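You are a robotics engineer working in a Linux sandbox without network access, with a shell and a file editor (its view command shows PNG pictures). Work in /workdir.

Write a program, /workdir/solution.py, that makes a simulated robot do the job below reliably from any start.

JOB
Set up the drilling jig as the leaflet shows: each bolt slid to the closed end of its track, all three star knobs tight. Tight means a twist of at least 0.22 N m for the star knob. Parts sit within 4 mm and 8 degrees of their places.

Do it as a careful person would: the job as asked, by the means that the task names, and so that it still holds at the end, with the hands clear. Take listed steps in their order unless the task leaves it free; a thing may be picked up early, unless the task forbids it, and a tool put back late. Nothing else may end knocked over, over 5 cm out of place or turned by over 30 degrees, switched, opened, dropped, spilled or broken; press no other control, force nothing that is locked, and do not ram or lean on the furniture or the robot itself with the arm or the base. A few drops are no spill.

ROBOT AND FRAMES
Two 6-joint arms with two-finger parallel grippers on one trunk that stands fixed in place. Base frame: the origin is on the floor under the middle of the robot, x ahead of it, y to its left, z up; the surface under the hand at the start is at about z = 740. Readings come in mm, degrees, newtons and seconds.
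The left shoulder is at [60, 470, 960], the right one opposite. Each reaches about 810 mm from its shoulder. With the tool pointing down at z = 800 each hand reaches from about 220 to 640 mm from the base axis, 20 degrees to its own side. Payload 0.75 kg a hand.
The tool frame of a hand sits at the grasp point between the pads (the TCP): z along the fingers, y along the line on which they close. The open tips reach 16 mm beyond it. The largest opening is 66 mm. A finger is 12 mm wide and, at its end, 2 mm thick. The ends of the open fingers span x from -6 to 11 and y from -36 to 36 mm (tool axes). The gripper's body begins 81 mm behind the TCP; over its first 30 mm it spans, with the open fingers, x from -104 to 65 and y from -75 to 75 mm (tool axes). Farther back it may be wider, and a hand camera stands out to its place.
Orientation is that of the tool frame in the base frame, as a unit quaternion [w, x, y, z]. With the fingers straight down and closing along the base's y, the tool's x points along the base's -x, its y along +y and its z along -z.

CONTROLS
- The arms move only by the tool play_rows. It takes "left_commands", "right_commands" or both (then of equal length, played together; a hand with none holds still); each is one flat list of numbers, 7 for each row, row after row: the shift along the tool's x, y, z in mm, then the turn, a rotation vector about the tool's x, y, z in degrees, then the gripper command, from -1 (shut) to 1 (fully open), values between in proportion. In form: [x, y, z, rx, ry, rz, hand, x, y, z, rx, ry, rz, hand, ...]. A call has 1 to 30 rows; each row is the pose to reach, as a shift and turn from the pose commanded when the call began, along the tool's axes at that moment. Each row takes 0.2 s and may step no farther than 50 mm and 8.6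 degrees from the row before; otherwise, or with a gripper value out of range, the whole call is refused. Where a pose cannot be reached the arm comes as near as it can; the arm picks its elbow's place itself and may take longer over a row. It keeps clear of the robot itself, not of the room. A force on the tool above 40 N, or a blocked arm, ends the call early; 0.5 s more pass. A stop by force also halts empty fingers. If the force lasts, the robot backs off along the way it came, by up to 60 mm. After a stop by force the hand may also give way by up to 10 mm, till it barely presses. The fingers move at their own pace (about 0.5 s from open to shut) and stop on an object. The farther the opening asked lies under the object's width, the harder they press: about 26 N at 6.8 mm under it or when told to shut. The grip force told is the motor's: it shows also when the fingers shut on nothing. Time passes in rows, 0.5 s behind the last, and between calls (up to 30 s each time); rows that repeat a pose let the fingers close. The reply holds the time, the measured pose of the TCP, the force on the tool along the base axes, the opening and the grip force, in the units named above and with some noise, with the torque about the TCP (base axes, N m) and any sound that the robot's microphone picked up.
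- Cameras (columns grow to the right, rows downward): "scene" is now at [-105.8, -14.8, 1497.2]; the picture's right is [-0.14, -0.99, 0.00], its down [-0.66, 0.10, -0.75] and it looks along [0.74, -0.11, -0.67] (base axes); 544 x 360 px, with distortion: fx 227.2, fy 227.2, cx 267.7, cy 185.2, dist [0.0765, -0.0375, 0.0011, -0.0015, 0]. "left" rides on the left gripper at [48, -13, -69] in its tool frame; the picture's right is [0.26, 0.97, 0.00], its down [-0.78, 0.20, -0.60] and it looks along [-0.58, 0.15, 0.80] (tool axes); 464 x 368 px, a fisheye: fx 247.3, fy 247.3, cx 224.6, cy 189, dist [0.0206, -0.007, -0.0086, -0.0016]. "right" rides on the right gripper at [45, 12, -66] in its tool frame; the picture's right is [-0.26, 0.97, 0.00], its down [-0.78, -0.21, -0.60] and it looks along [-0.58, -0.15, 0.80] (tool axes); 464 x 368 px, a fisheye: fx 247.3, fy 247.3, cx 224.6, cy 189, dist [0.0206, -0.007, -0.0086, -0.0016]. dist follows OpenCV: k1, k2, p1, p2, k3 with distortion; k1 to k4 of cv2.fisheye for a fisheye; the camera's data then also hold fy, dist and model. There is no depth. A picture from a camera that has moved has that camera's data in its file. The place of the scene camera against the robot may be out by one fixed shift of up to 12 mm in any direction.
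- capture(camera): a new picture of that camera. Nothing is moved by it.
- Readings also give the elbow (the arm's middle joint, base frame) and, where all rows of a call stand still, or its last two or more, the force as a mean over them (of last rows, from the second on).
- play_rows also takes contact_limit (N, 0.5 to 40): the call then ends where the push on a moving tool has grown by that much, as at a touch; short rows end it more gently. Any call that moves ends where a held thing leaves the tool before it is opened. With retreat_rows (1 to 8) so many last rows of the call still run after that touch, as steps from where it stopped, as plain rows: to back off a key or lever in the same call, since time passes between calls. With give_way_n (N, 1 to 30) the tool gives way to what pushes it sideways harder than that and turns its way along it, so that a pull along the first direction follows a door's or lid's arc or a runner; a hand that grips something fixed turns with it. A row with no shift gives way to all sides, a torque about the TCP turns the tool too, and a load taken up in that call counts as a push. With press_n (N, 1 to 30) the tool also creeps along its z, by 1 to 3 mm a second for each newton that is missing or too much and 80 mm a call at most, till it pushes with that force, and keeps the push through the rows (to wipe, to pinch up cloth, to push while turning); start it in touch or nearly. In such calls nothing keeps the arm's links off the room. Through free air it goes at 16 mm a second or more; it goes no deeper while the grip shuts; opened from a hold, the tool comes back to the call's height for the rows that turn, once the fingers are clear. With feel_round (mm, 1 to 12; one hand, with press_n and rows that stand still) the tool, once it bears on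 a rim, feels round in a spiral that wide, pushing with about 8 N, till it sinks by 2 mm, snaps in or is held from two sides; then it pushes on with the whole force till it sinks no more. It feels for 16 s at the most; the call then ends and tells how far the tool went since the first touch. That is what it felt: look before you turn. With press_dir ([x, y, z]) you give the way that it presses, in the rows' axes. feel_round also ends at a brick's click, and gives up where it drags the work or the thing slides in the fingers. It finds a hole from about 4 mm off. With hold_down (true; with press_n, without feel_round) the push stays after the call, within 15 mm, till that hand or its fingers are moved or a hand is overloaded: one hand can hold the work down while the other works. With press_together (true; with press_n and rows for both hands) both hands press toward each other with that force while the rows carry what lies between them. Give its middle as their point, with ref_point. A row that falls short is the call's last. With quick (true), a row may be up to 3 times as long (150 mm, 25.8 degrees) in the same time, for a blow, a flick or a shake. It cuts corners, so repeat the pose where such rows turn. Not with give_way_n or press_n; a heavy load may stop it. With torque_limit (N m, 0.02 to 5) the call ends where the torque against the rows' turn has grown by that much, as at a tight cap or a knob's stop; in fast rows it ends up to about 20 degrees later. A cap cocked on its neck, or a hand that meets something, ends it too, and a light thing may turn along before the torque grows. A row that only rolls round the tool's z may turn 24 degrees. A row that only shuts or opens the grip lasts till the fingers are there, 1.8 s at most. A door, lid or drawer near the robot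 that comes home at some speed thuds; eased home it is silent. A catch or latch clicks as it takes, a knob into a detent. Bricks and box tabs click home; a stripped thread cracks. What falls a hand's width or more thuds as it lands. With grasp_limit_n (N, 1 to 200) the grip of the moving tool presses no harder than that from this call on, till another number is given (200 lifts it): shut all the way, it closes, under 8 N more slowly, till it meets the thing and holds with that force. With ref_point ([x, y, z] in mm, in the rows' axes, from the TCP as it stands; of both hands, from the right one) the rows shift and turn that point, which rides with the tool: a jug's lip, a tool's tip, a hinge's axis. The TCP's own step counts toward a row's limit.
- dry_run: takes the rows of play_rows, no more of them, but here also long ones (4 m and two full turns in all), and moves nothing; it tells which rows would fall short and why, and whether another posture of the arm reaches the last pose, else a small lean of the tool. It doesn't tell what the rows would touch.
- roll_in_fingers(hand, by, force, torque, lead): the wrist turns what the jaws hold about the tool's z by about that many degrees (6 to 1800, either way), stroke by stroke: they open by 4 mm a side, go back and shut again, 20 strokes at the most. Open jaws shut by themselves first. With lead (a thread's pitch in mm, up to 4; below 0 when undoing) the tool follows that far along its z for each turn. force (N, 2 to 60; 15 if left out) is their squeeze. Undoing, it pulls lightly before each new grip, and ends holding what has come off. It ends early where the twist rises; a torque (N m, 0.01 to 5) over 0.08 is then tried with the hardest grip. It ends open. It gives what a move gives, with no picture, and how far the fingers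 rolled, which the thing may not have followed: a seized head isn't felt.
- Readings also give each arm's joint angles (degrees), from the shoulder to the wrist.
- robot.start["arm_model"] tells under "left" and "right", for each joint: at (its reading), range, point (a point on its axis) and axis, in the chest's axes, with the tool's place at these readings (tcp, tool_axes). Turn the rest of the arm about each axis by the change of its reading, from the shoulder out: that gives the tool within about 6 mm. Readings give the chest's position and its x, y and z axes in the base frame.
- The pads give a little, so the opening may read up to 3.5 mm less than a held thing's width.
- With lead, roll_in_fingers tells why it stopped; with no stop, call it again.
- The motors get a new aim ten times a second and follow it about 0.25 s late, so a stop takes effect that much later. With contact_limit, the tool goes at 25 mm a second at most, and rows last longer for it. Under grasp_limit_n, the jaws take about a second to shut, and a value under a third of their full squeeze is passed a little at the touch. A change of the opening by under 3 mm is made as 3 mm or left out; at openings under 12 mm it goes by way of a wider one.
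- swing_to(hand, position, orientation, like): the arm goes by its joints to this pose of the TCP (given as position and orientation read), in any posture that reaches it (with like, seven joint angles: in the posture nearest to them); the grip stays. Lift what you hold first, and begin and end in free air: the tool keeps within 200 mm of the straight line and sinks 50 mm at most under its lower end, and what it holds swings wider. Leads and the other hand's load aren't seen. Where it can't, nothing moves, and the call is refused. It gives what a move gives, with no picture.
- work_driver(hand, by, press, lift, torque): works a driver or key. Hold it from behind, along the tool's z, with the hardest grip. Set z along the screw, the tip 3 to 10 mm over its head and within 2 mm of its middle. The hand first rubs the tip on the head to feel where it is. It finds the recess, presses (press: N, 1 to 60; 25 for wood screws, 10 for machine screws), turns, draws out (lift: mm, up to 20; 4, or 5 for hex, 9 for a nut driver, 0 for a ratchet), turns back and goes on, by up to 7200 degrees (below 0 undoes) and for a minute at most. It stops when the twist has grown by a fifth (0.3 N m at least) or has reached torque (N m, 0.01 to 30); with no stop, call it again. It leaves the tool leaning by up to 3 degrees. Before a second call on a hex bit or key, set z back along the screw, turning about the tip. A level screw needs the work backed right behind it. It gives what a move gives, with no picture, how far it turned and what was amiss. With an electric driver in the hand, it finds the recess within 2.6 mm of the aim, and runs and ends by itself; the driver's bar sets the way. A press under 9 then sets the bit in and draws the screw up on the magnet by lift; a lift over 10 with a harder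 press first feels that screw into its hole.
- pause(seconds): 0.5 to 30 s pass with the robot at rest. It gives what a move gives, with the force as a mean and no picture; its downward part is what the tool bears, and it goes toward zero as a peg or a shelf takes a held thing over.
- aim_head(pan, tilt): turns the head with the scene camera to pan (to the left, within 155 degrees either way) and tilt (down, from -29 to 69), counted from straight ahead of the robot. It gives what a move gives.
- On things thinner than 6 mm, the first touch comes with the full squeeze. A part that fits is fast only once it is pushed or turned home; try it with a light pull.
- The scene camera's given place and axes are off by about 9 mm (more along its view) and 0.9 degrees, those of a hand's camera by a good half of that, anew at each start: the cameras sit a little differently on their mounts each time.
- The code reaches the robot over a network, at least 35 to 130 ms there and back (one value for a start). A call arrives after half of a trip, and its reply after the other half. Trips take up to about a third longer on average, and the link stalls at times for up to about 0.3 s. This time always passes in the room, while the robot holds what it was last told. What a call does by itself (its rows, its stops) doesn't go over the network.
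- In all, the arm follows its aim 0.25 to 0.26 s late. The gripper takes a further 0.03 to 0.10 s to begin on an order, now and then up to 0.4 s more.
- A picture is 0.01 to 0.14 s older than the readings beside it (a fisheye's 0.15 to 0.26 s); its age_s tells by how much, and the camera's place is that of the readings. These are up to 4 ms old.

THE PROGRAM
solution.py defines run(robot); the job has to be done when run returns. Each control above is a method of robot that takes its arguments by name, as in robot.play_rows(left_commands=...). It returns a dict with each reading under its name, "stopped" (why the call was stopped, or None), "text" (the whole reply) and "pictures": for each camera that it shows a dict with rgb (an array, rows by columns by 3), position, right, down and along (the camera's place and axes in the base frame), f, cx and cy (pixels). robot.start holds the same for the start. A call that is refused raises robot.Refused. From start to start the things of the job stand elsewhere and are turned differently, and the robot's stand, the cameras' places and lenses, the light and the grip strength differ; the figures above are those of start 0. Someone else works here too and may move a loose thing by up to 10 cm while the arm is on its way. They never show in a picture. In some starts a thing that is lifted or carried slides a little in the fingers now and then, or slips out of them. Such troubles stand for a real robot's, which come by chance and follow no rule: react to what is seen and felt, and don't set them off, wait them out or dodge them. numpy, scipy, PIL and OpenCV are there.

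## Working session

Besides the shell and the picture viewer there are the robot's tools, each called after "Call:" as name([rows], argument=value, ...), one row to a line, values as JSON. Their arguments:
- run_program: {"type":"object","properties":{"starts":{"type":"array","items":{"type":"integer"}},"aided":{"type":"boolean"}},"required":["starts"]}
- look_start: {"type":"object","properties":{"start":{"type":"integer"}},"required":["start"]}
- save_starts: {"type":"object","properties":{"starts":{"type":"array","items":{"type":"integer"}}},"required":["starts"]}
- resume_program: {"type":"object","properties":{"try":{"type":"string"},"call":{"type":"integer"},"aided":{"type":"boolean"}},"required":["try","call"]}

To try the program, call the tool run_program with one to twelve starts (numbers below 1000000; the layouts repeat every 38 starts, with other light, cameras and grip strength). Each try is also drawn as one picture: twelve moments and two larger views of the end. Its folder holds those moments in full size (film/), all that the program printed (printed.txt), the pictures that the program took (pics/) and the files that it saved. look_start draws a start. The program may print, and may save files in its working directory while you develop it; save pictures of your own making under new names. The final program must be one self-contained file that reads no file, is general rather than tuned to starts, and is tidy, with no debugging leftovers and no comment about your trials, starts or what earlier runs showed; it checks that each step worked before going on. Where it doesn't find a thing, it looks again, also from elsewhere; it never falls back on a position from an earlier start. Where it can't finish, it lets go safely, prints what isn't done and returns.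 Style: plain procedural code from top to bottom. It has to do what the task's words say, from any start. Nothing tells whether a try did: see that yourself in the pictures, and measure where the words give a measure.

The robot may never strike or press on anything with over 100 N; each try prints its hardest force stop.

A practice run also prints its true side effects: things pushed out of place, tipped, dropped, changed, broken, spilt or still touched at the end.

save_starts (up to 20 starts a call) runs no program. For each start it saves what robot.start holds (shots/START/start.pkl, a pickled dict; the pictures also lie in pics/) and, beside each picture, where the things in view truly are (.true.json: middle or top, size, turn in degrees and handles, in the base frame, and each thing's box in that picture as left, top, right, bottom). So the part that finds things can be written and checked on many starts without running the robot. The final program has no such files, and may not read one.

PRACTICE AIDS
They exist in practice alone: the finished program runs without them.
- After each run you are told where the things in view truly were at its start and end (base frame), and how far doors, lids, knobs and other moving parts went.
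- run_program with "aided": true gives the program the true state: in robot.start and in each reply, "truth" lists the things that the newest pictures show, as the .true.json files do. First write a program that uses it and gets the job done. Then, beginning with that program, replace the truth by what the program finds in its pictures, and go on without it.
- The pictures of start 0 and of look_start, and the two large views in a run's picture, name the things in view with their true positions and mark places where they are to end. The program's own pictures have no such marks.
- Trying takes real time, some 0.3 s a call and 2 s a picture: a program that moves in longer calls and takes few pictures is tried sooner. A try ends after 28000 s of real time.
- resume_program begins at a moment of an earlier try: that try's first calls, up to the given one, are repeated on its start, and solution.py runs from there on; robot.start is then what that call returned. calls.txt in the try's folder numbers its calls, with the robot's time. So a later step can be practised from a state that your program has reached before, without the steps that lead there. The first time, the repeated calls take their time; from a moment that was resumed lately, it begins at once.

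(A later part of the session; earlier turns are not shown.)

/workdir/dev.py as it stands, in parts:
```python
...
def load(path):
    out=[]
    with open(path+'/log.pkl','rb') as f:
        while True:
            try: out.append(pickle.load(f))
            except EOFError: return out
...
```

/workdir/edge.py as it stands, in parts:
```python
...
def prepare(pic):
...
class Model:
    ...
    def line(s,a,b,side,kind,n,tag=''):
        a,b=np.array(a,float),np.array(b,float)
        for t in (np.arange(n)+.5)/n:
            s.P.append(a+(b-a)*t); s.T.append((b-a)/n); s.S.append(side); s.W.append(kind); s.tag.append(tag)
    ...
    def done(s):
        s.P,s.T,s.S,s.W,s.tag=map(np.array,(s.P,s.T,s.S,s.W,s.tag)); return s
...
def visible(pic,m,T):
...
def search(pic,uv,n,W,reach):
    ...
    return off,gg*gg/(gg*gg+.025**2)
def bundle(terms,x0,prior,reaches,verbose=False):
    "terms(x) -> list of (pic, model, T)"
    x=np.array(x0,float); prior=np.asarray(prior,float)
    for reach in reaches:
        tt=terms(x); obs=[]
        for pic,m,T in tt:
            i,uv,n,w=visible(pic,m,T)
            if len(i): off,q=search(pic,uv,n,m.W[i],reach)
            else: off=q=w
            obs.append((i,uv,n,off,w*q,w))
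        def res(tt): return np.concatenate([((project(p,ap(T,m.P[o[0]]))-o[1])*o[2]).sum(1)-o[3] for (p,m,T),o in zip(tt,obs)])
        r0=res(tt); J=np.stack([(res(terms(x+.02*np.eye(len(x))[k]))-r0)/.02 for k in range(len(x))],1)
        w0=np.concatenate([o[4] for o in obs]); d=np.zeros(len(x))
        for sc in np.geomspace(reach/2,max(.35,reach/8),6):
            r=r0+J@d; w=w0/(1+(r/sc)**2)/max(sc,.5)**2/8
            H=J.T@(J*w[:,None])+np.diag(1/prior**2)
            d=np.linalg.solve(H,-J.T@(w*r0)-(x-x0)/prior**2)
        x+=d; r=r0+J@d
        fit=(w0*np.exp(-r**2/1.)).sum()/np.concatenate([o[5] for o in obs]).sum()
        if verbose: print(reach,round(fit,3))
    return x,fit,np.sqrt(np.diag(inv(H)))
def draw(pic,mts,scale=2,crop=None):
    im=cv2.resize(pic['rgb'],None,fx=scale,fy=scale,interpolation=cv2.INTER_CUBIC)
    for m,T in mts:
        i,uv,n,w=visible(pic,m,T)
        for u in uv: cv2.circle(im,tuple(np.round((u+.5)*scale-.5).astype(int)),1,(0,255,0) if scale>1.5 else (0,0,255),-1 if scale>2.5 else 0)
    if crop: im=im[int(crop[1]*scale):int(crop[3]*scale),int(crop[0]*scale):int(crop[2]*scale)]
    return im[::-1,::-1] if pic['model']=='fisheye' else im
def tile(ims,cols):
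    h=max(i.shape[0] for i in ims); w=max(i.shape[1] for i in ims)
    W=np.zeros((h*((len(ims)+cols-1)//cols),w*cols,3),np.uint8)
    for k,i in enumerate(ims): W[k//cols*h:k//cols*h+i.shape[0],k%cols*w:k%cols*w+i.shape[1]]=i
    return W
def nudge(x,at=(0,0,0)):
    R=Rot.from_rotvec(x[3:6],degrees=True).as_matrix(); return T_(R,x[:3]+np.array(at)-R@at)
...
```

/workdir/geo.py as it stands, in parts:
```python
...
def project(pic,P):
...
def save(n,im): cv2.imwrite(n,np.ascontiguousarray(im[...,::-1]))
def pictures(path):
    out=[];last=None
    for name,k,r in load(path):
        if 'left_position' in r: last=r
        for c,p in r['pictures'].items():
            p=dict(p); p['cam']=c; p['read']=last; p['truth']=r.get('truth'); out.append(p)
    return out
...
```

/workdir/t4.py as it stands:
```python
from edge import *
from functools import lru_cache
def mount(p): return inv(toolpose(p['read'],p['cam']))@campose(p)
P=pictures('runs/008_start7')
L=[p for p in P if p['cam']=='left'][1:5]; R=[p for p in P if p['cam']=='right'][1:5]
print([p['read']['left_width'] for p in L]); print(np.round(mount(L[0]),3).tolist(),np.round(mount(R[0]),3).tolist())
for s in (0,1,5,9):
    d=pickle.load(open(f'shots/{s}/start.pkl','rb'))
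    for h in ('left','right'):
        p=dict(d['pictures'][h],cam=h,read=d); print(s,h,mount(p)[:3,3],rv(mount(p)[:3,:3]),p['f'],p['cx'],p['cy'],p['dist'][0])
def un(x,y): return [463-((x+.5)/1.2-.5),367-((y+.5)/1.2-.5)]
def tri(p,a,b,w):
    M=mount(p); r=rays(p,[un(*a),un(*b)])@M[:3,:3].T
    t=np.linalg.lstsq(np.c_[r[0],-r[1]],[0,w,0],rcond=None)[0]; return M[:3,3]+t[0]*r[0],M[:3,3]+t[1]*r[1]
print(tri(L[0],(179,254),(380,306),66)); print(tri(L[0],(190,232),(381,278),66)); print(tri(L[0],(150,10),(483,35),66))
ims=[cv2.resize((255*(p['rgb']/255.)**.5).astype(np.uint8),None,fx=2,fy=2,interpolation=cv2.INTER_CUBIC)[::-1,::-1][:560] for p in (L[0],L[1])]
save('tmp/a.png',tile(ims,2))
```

View /workdir/tmp/a.png

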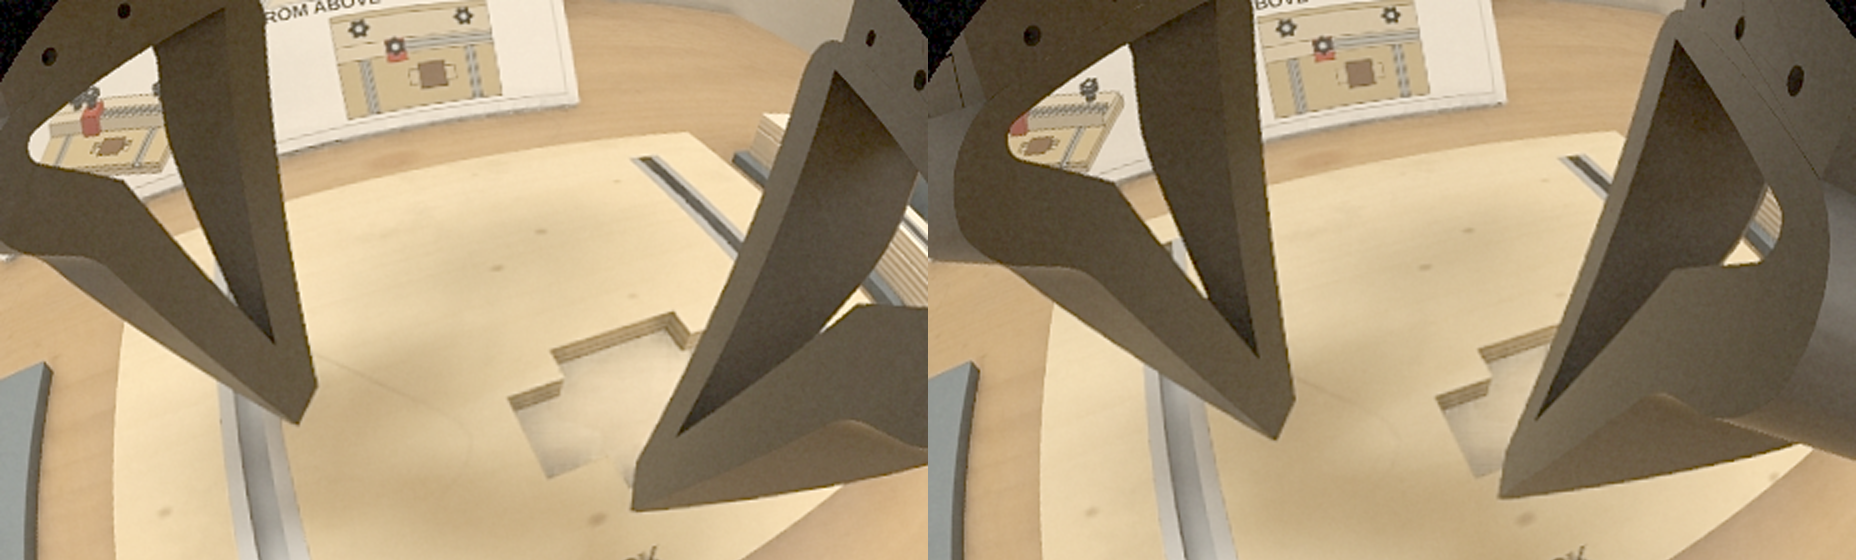

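```bash
cd /workdir; cat >> t4.py <<'E'
DARK=(-1,0,0)
D0=dict(ax=2,az=16,bx=11.5,bz=15.5,fx=-7,cx=22,cy=14,by=1,ay=0)
@lru_cache(2000)
def fingers(vals,w):
    d=type('D',(),dict(zip(D0,vals))); m=Model()
    for s in (-1,1):
        y=s*(w/2+d.ay)
        A=np.array([d.ax,y,d.az]);B=np.array([d.bx,y,d.bz]);F=np.array([d.fx,y,-50]);B2=B+[0,s*d.by,0];C=np.array([d.cx,y+s*d.cy,-15])
        m.line(A+(F-A)*.02,F,[1,0,0],DARK,30); m.line(A+(B-A)*.1,B+(A-B)*.1,[0,0,-1],DARK,8); m.line(B2+(C-B2)*.04,C,[-1,0,-1],DARK,20)
    return m.done()
def prep(p):
    prepare(p); p['free'][2:-2,2:-2]=1; return p
groups=[]
for s in range(0,38):
    d=pickle.load(open(f'shots/{s}/start.pkl','rb'))
    for h in ('left','right'): groups.append([prep(dict(d['pictures'][h],cam=h,read=d))])
for s in (7,13,19):
    P=pictures(f'runs/008_start{s}')
    for h in ('left','right'): groups.append([prep(p) for p in [p for p in P if p['cam']==h][1:3]])
del P
NOM={h:mount([g for g in groups if g[0]['cam']==h][1][0]) for h in ('left','right')}
NOM['left'][:3,3]=[48,-12.5,-68.5];NOM['right'][:3,3]=[48,12.5,-68.5]
vals=np.array(list(D0.values()),float); X=np.zeros((len(groups),6))
def tm(g,x,vals): return [(p,fingers(tuple(vals),p['read'][p['cam']+'_width']),inv(NOM[p['cam']]@nudge(x))) for p in g]
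pri=np.array([3]*3+[.6]*3)
for it in range(8):
    H=np.zeros((9,9)); b=np.zeros(9); fits=[]
    for k,g in enumerate(groups):
        x,f,sd=bundle(lambda x:tm(g,x,vals),np.zeros(6),pri,[25,15,10,6,4,3] if it<9 else [4,3]); X[k]=x; fits.append(f)
        if it>2 and f<.6: continue
        Js=[];rs=[];ws=[]
        for j,(p,m,T) in enumerate(tm(g,x,vals)):
            i,uv,n,w=visible(p,m,T); off,q=search(p,uv,n,m.W[i],6 if it<3 else 3)
            def res(z):
                _,m,T=tm(g,x+z[:6],vals+z[6:])[j]; return ((project(p,ap(T,m.P[i]))-uv)*n).sum(1)-off
            Js.append(np.stack([(res(.02*e)+off)/.02 for e in np.eye(15)],1)); rs.append(-off); ws.append(w*q/(1+off**2/(4 if it<3 else .5)))
        J=np.vstack(Js); r=np.concatenate(rs); w=np.concatenate(ws)/2
        h=J.T@(J*w[:,None]); gr=J.T@(w*r); h[:6,:6]+=np.diag(1/pri**2); gr[:6]+=x/pri**2
        K=h[6:,:6]@inv(h[:6,:6]); H+=h[6:,6:]-K@h[:6,6:]; b+=gr[6:]-K@gr[:6]
    vals-=np.linalg.solve(H+np.eye(9)*.05,b)
    print(it,np.round(np.sort(fits)[[0,3,10,40]],2).tolist(),{k:round(float(v),2) for k,v in zip(D0,vals)})
np.set_printoptions(precision=2)
print(np.sqrt(np.diag(inv(H))));print(X.mean(0),X.std(0),np.abs(X).max(0),sd)
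rep=np.array([(inv(NOM[g[0]['cam']])@mount(g[0]))[:3,3] for g in groups]); print(rep.mean(0),rep.std(0),(X[:,:3]-rep).std(0))
print(X[14:16],X[26:28],X[38:40],X[-6:])
g=groups[-1]; save('tmp/a.png',tile([draw(p,[(m,T)],1.5) for p,m,T in tm(g,X[-1],vals)]+[draw(p,[(m,T)],1.5) for k in np.argsort(fits)[:1] for p,m,T in tm(groups[k],X[k],vals)],3))
E
time python3 t4.py | tail -n +14
```

```text
0 [0.15, 0.26, 0.37, 0.45] {'ax': -1.56, 'az': 18.42, 'bx': 9.77, 'bz': 18.55, 'fx': -12.85, 'cx': 17.45, 'cy': 11.38, 'by': -8.61, 'ay': 1.15}
1 [0.23, 0.34, 0.45, 0.61] {'ax': -3.86, 'az': 22.43, 'bx': 7.97, 'bz': 22.43, 'fx': -16.27, 'cx': 17.27, 'cy': 6.85, 'by': -3.34, 'ay': 2.09}
2 [0.24, 0.45, 0.6, 0.82] {'ax': -5.24, 'az': 25.05, 'bx': 6.87, 'bz': 25.12, 'fx': -18.06, 'cx': 17.05, 'cy': 6.96, 'by': -3.69, 'ay': 2.73}
3 [0.19, 0.46, 0.65, 0.83] {'ax': -5.12, 'az': 24.94, 'bx': 7.1, 'bz': 25.06, 'fx': -18.07, 'cx': 17.24, 'cy': 6.43, 'by': -4.23, 'ay': 2.65}
4 [0.18, 0.48, 0.65, 0.82] {'ax': -4.95, 'az': 24.66, 'bx': 7.25, 'bz': 24.8, 'fx': -17.9, 'cx': 17.34, 'cy': 6.21, 'by': -4.31, 'ay': 2.55}
5 [0.18, 0.48, 0.65, 0.82] {'ax': -4.82, 'az': 24.45, 'bx': 7.36, 'bz': 24.6, 'fx': -17.75, 'cx': 17.4, 'cy': 6.11, 'by': -4.39, 'ay': 2.47}
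6 [0.18, 0.48, 0.65, 0.82] {'ax': -4.74, 'az': 24.29, 'bx': 7.44, 'bz': 24.46, 'fx': -17.64, 'cx': 17.44, 'cy': 6.04, 'by': -4.42, 'ay': 2.42}
7 [0.18, 0.49, 0.65, 0.82] {'ax': -4.26, 'az': 23.44, 'bx': 7.82, 'bz': 23.62, 'fx': -17.02, 'cx': 17.63, 'cy': 5.73, 'by': -4.5, 'ay': 2.08}
[0.59 0.89 0.54 0.89 0.69 0.42 0.43 0.53 0.3 ]
[0.31 0.1  0.25 0.27 0.08 0.05] [2.29 2.4  5.64 0.31 0.9  0.78] [ 5.17  5.68 13.    0.89  1.67  1.65] [0.44 0.58 0.61 0.37 0.3  0.18]
[-0.05  0.33 -0.1 ] [0.48 0.51 0.7 ] [2.45 2.43 5.78]
[[-0.44  2.59  4.68  0.17 -1.18 -1.06]
 [ 0.42  0.97 -0.79  0.7   0.76  1.03]] [[ 4.17  0.58  3.49 -0.27 -0.61 -0.76]
 [-2.36 -2.67 -0.9   0.49  0.94  0.83]] [[ 0.85 -2.88 -6.35  0.85 -0.55 -0.8 ]
 [-1.46  3.66  1.74  0.45  0.49  0.77]] [[-0.9   2.97  4.63  0.39 -0.92 -1.08]
 [ 0.61  1.21 -1.    0.8   0.66  0.99]
 [ 3.7   1.16  3.28  0.02 -0.33 -0.68]
 [-1.87 -2.44 -0.86  0.63  0.7   0.87]
 [ 0.59 -2.79 -6.39  0.89 -0.45 -0.79]
 [ 1.69  5.68  6.72 -0.1   0.92  0.11]]
real	0m9.:00s
user	0m9.616s
sys	0m0.582s
```

View /workdir/tmp/a.png

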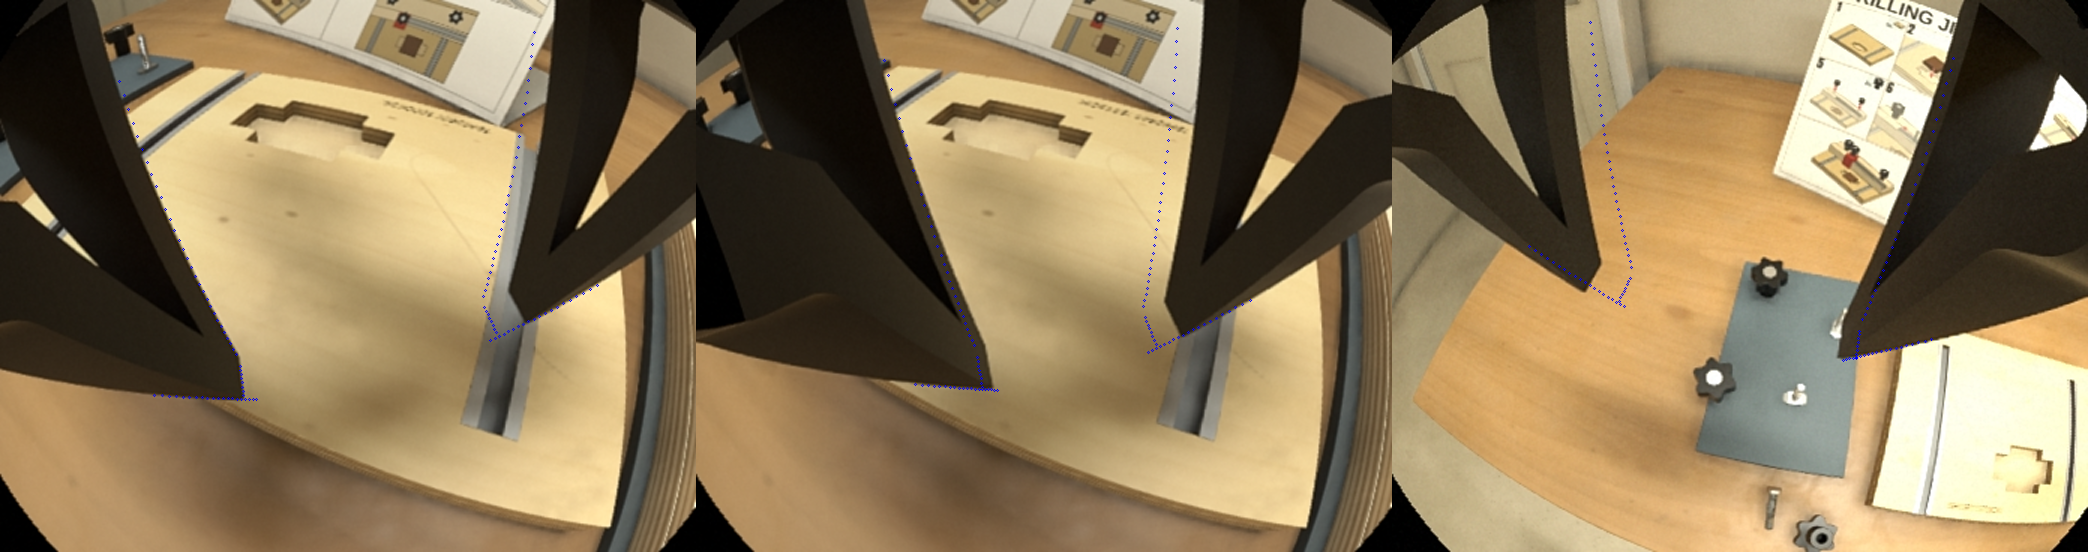

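```bash
cd /workdir; python3 - <<'E'
s=open('t4.py').read()
s=s.replace("D0=dict(ax=2,az=16,bx=11.5,bz=15.5,fx=-7,cx=22,cy=14,by=1,ay=0)","D0=dict(ax=0,az=16,bx=10.5,bz=16,fx=-11.5,cx=19,cy=11,by=0,ay=0)")
s=s.replace("x,f,sd=bundle(lambda x:tm(g,x,vals),np.zeros(6),pri,[25,15,10,6,4,3] if it<9 else [4,3]); X[k]=x; fits.append(f)",
"""x,f,sd=max((bundle(lambda x:tm(g,x,vals),np.zeros(6),pri,[30,20,15,10,6,4,3],start=x0) for x0 in ([X[k]]+[np.array([0,0,z,0,0,0.]) for z in ((-10,-5,5,10) if it<4 else ())])),key=lambda r:r[1]); X[k]=x; fits.append(f)""")
s=s.replace("pri=np.array([3]*3+[.6]*3)","pri=np.array([3,3,6]+[.5]*3)").replace("H+np.eye(9)*.05","H+np.diag([.05]*7+[1e4,1e4 if it<5 else .05])")
open('t4.py','w').write(s)
s=open('edge.py').read()
s=s.replace("def bundle(terms,x0,prior,reaches,verbose=False):","def bundle(terms,x0,prior,reaches,verbose=False,start=None):").replace("x=np.array(x0,float); prior","x=np.array(x0 if start is None else start,float); prior")
open('edge.py','w').write(s)
E
time python3 t4.py | tail -n +14
```

```text
0 [0.3, 0.38, 0.42, 0.58] {'ax': -1.75, 'az': 18.43, 'bx': 8.45, 'bz': 18.24, 'fx': -13.68, 'cx': 17.32, 'cy': 7.34, 'by': -0.0, 'ay': 0.01}
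1 [0.32, 0.47, 0.53, 0.75] {'ax': -1.86, 'az': 19.02, 'bx': 8.34, 'bz': 18.81, 'fx': -13.79, 'cx': 17.52, 'cy': 6.9, 'by': -0.0, 'ay': 0.03}
2 [0.32, 0.46, 0.53, 0.75] {'ax': -1.91, 'az': 19.11, 'bx': 8.31, 'bz': 18.9, 'fx': -13.8, 'cx': 17.58, 'cy': 6.71, 'by': -0.01, 'ay': 0.05}
3 [0.31, 0.46, 0.53, 0.75] {'ax': -2.06, 'az': 19.12, 'bx': 8.17, 'bz': 18.86, 'fx': -14.07, 'cx': 17.7, 'cy': 5.79, 'by': -0.01, 'ay': 0.05}
4 [0.31, 0.48, 0.53, 0.77] {'ax': -1.89, 'az': 18.98, 'bx': 8.33, 'bz': 18.73, 'fx': -13.94, 'cx': 17.93, 'cy': 5.37, 'by': -0.01, 'ay': 0.05}
5 [0.3, 0.49, 0.54, 0.76] {'ax': -2.75, 'az': 20.46, 'bx': 7.67, 'bz': 20.23, 'fx': -15.08, 'cx': 17.74, 'cy': 5.44, 'by': -0.01, 'ay': 0.69}
6 [0.3, 0.48, 0.57, 0.76] {'ax': -3.27, 'az': 21.36, 'bx': 7.26, 'bz': 21.13, 'fx': -15.75, 'cx': 17.59, 'cy': 5.57, 'by': -0.01, 'ay': 1.03}
7 [0.31, 0.5, 0.58, 0.76] {'ax': -3.51, 'az': 21.82, 'bx': 7.08, 'bz': 21.6, 'fx': -16.08, 'cx': 17.54, 'cy': 5.65, 'by': -0.01, 'ay': 1.24}
[1.62 2.8  1.33 2.79 2.1  0.63 0.57 0.5  1.09]
[0.4  0.12 1.53 0.2  0.06 0.06] [2.6  2.32 6.14 0.25 0.79 0.64] [ 7.56  5.08 17.99  0.7   1.27  1.08] [0.28 0.3  0.23 0.23 0.2  0.15]
[-0.05  0.33 -0.1 ] [0.48 0.51 0.7 ] [2.73 2.36 6.3 ]
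[[-0.19  2.51  5.51 -0.03 -1.11 -0.95]
 [ 0.12  0.67  0.36  0.4   0.67  0.81]] [[ 4.44  0.85  4.35 -0.2  -0.65 -0.63]
 [-2.5  -2.5   0.14  0.44  0.86  0.72]] [[ 1.   -3.09 -5.08  0.56 -0.44 -0.65]
 [ 3.97  1.71 17.24 -0.07  1.13  1.02]] [[-1.35  2.48  5.97  0.04 -0.44 -0.73]
 [ 0.29  1.03 -0.04  0.52  0.63  0.84]
 [ 3.93  1.32  4.39  0.05 -0.39 -0.53]
 [-1.59 -2.38  0.6   0.62  0.44  0.8 ]
 [ 0.76 -2.84 -5.42  0.66 -0.41 -0.73]
 [ 4.65  1.89 17.99  0.09  0.88  1.01]]
real	0m26.021s
user	0m25.758s
sys	0m0.482s
```

View /workdir/tmp/a.png

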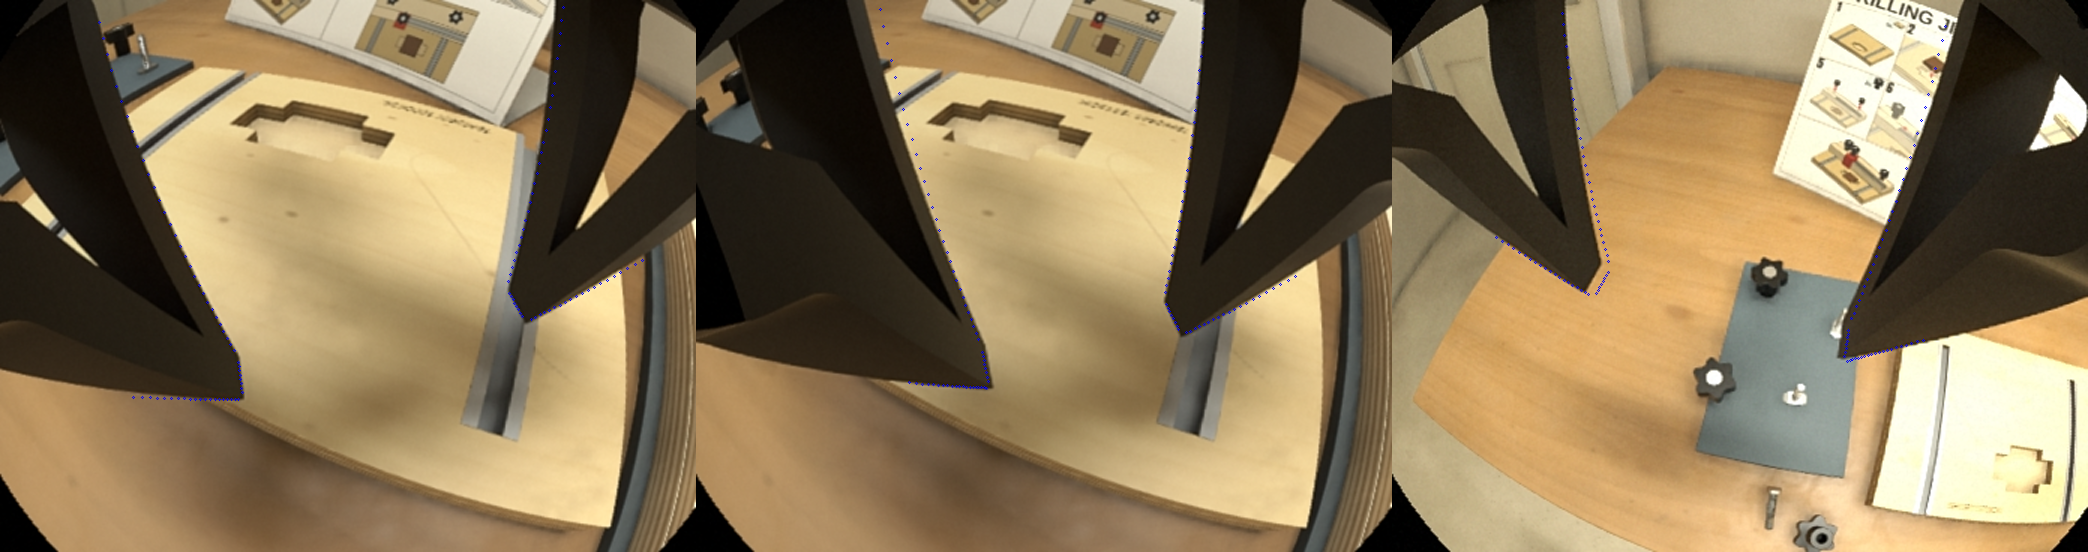

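```bash
cd /workdir; python3 - <<'E'
s=open('t4.py').read()
a=s.index("D0=dict(ax"); b=s.index("def prep(p)")
s=s[:a]+'''D0=dict(ax=-1.5,az=18,bx=8.7,bz=18,fx=-13,nx0=8.7,nx1=17,ox0=8.7,ox1=17,ay=0,ny=7,oy=7)
@lru_cache(2000)
def fingers(vals,w,near):
    d=type('D',(),dict(zip(D0,vals))); m=Model()
    for s in (-1,1):
        y=s*(w/2+d.ay)
        A=np.array([d.ax,y,d.az]);B=np.array([d.bx,y,d.bz]);F=np.array([d.fx,y,-50])
        B2,C=np.array([[d.nx0,y+s,17],[d.nx1,y+s*d.ny,-15]] if s==near else [[d.ox0,y+s,17],[d.ox1,y+s*d.oy,-15]])
        if w>40 or s!=near: m.line(A+(F-A)*.02,F,[1,0,0],DARK,30)
        m.line(A+(B-A)*.1,B+(A-B)*.1,[0,0,-1],DARK,8); m.line(B2+(C-B2)*.04,C,[-1,0,-1],DARK,20)
    return m.done()
'''+s[b:]
s=s.replace("p['read'][p['cam']+'_width']),","p['read'][p['cam']+'_width'],1 if p['cam']=='right' else -1),").replace("zeros((9,9))","zeros((12,12))").replace("zeros(9)","zeros(12)").replace("np.eye(15)","np.eye(18)").replace("np.diag([.05]*7+[1e4,1e4 if it<5 else .05])","np.diag([.02]*9+[1e4 if it<8 else .05,.02,.02])").replace("range(8)","range(11)").replace("[1:3]","[1:4]").replace("[6]*3+[.5]","[6]*3+[.5]").replace("(-10,-5,5,10)","(-10,-5,5,10,15)").replace("6 if it<3 else 3","8 if it<4 else 3").replace("(4 if it<3 else .5)","(9 if it<4 else .5)").replace("it>2 and f<.6","it>4 and f<.6")
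open('t4.py','w').write(s)
E
time python3 t4.py | tail -n +18
```

```text
4 [0.34, 0.47, 0.51, 0.71] {'ax': -1.49, 'az': 18.26, 'bx': 21.63, 'bz': 18.89, 'fx': -13.46, 'nx0': 8.47, 'nx1': 14.61, 'ox0': 9.07, 'ox1': 16.38, 'ay': 0.18, 'ny': 14.44, 'oy': 12.81}
5 [0.35, 0.47, 0.53, 0.71] {'ax': -2.18, 'az': 19.31, 'bx': 22.47, 'bz': 19.98, 'fx': -14.34, 'nx0': 8.13, 'nx1': 15.29, 'ox0': 8.77, 'ox1': 16.46, 'ay': 0.18, 'ny': 11.78, 'oy': 11.35}
6 [0.35, 0.45, 0.54, 0.72] {'ax': -2.3, 'az': 19.47, 'bx': 23.5, 'bz': 20.1, 'fx': -14.47, 'nx0': 8.07, 'nx1': 15.46, 'ox0': 8.71, 'ox1': 16.57, 'ay': 0.18, 'ny': 11.16, 'oy': 10.64}
7 [0.34, 0.43, 0.54, 0.72] {'ax': -2.08, 'az': 19.25, 'bx': 24.37, 'bz': 19.95, 'fx': -14.21, 'nx0': 8.21, 'nx1': 15.66, 'ox0': 8.87, 'ox1': 16.81, 'ay': 0.18, 'ny': 10.98, 'oy': 10.33}
8 [0.33, 0.43, 0.55, 0.71] {'ax': -4.22, 'az': 22.92, 'bx': 24.87, 'bz': 23.82, 'fx': -16.99, 'nx0': 7.83, 'nx1': 15.06, 'ox0': 8.38, 'ox1': 16.2, 'ay': 1.7, 'ny': 11.53, 'oy': 10.86}
9 [0.33, 0.46, 0.54, 0.71] {'ax': -4.69, 'az': 23.92, 'bx': 25.56, 'bz': 24.92, 'fx': -17.65, 'nx0': 7.87, 'nx1': 15.05, 'ox0': 8.41, 'ox1': 16.15, 'ay': 2.19, 'ny': 11.67, 'oy': 11.07}
10 [0.33, 0.46, 0.54, 0.71] {'ax': -4.99, 'az': 24.29, 'bx': 26.3, 'bz': 25.53, 'fx': -18.01, 'nx0': 7.75, 'nx1': 14.9, 'ox0': 8.27, 'ox1': 15.97, 'ay': 2.27, 'ny': 11.74, 'oy': 11.21}
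[  1.25   2.1  116.88   4.8    1.6    0.47   0.58   0.5    0.59   0.83   0.75   1.03]
[ 0.42 -0.06  1.14  0.21  0.06  0.06] [2.43 2.63 6.11 0.24 0.65 0.8 ] [ 8.24  5.42 17.54  0.73  1.15  1.39] [0.22 0.29 0.23 0.21 0.17 0.1 ]
[-0.05  0.33 -0.1 ] [0.48 0.51 0.7 ] [2.52 2.65 6.28]
[[-0.91  2.92  4.98  0.12 -0.92 -1.19]
 [ 0.77  0.65 -0.05  0.47  0.52  1.02]] [[ 3.69  0.75  3.9  -0.19 -0.38 -0.94]
 [-2.02 -3.16 -0.04  0.38  0.75  0.86]] [[ 0.67 -3.71 -5.4   0.57 -0.39 -0.63]
 [ 4.9   2.33 16.6  -0.04  0.81  1.15]] [[-2.01  2.98  5.31  0.29 -0.25 -1.09]
 [ 1.04  0.88 -0.    0.63  0.33  0.98]
 [ 3.38  0.89  3.88 -0.1  -0.17 -0.91]
 [-1.87 -2.96  0.07  0.53  0.66  0.91]
 [ 0.48 -3.54 -5.17  0.73 -0.26 -0.58]
 [ 5.36  1.91 17.54 -0.07  0.68  1.31]]
real	0m37.330s
user	0m37.064s
sys	0m0.461s
```

View /workdir/tmp/a.png

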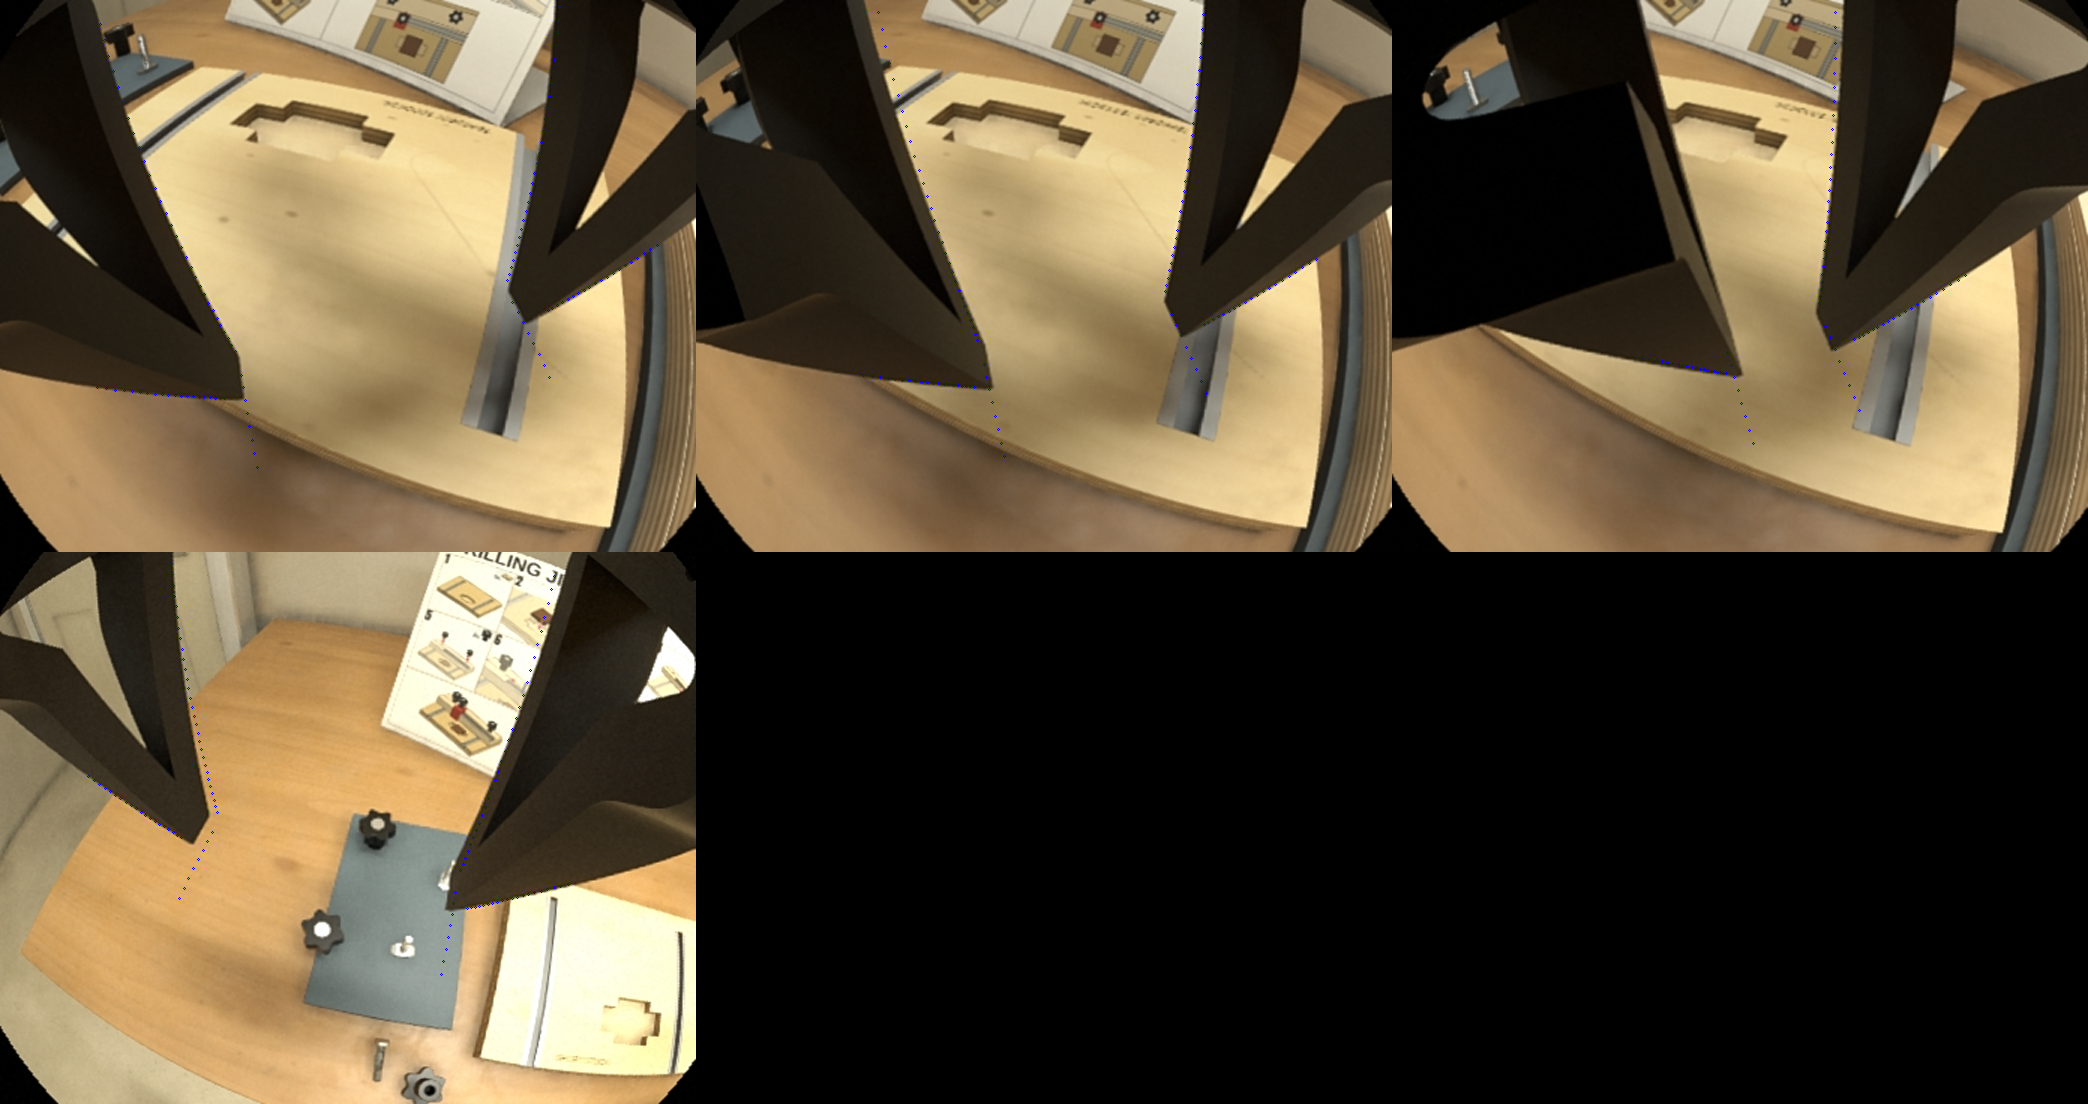

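```bash
cd /workdir; sed -i 's/bx=8.7,bz=18/fy=1,bz=18/; s/B=np.array(\[d.bx,y,d.bz\]);F=np.array(\[d.fx,y,-50\])/B=np.array([d.ax+10,y,d.bz]);F=np.array([d.fx,y+s*d.fy,-50])/; s/ny=7,oy=7/ny=11,oy=11/' t4.py; time python3 t4.py | tail -n +19
```

```text
5 [0.92, 0.92, 0.93, 0.96] {'ax': -0.91, 'az': 16.7, 'fy': 6.65, 'bz': 16.62, 'fx': -25.11, 'nx0': 9.1, 'nx1': 15.26, 'ox0': 8.86, 'ox1': 15.31, 'ay': 0.0, 'ny': 15.43, 'oy': 14.97}
6 [0.92, 0.92, 0.93, 0.96] {'ax': -0.91, 'az': 16.71, 'fy': 6.65, 'bz': 16.62, 'fx': -25.11, 'nx0': 9.1, 'nx1': 15.26, 'ox0': 8.86, 'ox1': 15.31, 'ay': 0.0, 'ny': 15.42, 'oy': 14.96}
7 [0.92, 0.92, 0.93, 0.96] {'ax': -0.91, 'az': 16.71, 'fy': 6.65, 'bz': 16.62, 'fx': -25.11, 'nx0': 9.09, 'nx1': 15.26, 'ox0': 8.86, 'ox1': 15.31, 'ay': 0.0, 'ny': 15.43, 'oy': 14.96}
8 [0.92, 0.92, 0.93, 0.96] {'ax': -0.97, 'az': 16.82, 'fy': 6.6, 'bz': 16.75, 'fx': -25.1, 'nx0': 9.08, 'nx1': 15.26, 'ox0': 8.85, 'ox1': 15.31, 'ay': 0.04, 'ny': 15.39, 'oy': 14.91}
9 [0.91, 0.92, 0.93, 0.96] {'ax': -0.98, 'az': 16.82, 'fy': 6.6, 'bz': 16.76, 'fx': -25.1, 'nx0': 9.08, 'nx1': 15.25, 'ox0': 8.85, 'ox1': 15.32, 'ay': 0.05, 'ny': 15.39, 'oy': 14.91}
10 [0.91, 0.92, 0.93, 0.96] {'ax': -0.98, 'az': 16.82, 'fy': 6.6, 'bz': 16.76, 'fx': -25.1, 'nx0': 9.08, 'nx1': 15.25, 'ox0': 8.85, 'ox1': 15.32, 'ay': 0.05, 'ny': 15.39, 'oy': 14.91}
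[0.47 0.53 0.13 0.54 0.58 0.4  0.43 0.4  0.44 0.07 0.41 0.6 ]
[ 0.44  0.01 -0.61 -0.03  0.05  0.07] [2.6  2.82 6.44 0.22 0.23 0.32] [ 8.56  5.76 15.89  0.61  0.68  1.06] [0.17 0.2  0.16 0.15 0.13 0.07]
[-0.05  0.33 -0.1 ] [0.48 0.51 0.7 ] [2.64 2.84 6.61]
[[-2.28  3.41  3.37  0.22  0.14 -0.13]
 [ 1.97  0.99 -1.98  0.41 -0.34  0.11]] [[ 3.2   0.75  2.27 -0.52  0.16 -0.08]
 [-1.35 -3.52 -1.67 -0.13  0.13  0.02]] [[-0.01 -3.68 -7.52  0.29  0.15  0.15]
 [ 5.98  2.21 15.84 -0.17 -0.07  0.21]] [[-2.43  3.52  3.33  0.29  0.23 -0.11]
 [ 2.2   1.33 -2.08  0.61 -0.47  0.05]
 [ 3.21  0.72  2.36 -0.56  0.15 -0.06]
 [-1.25 -3.55 -1.54 -0.16  0.09  0.06]
 [-0.09 -3.64 -7.48  0.32  0.19  0.2 ]
 [ 6.18  2.28 15.89 -0.11 -0.21  0.2 ]]
real	0m40.042s
user	0m39.690s
sys	0m0.488s
```

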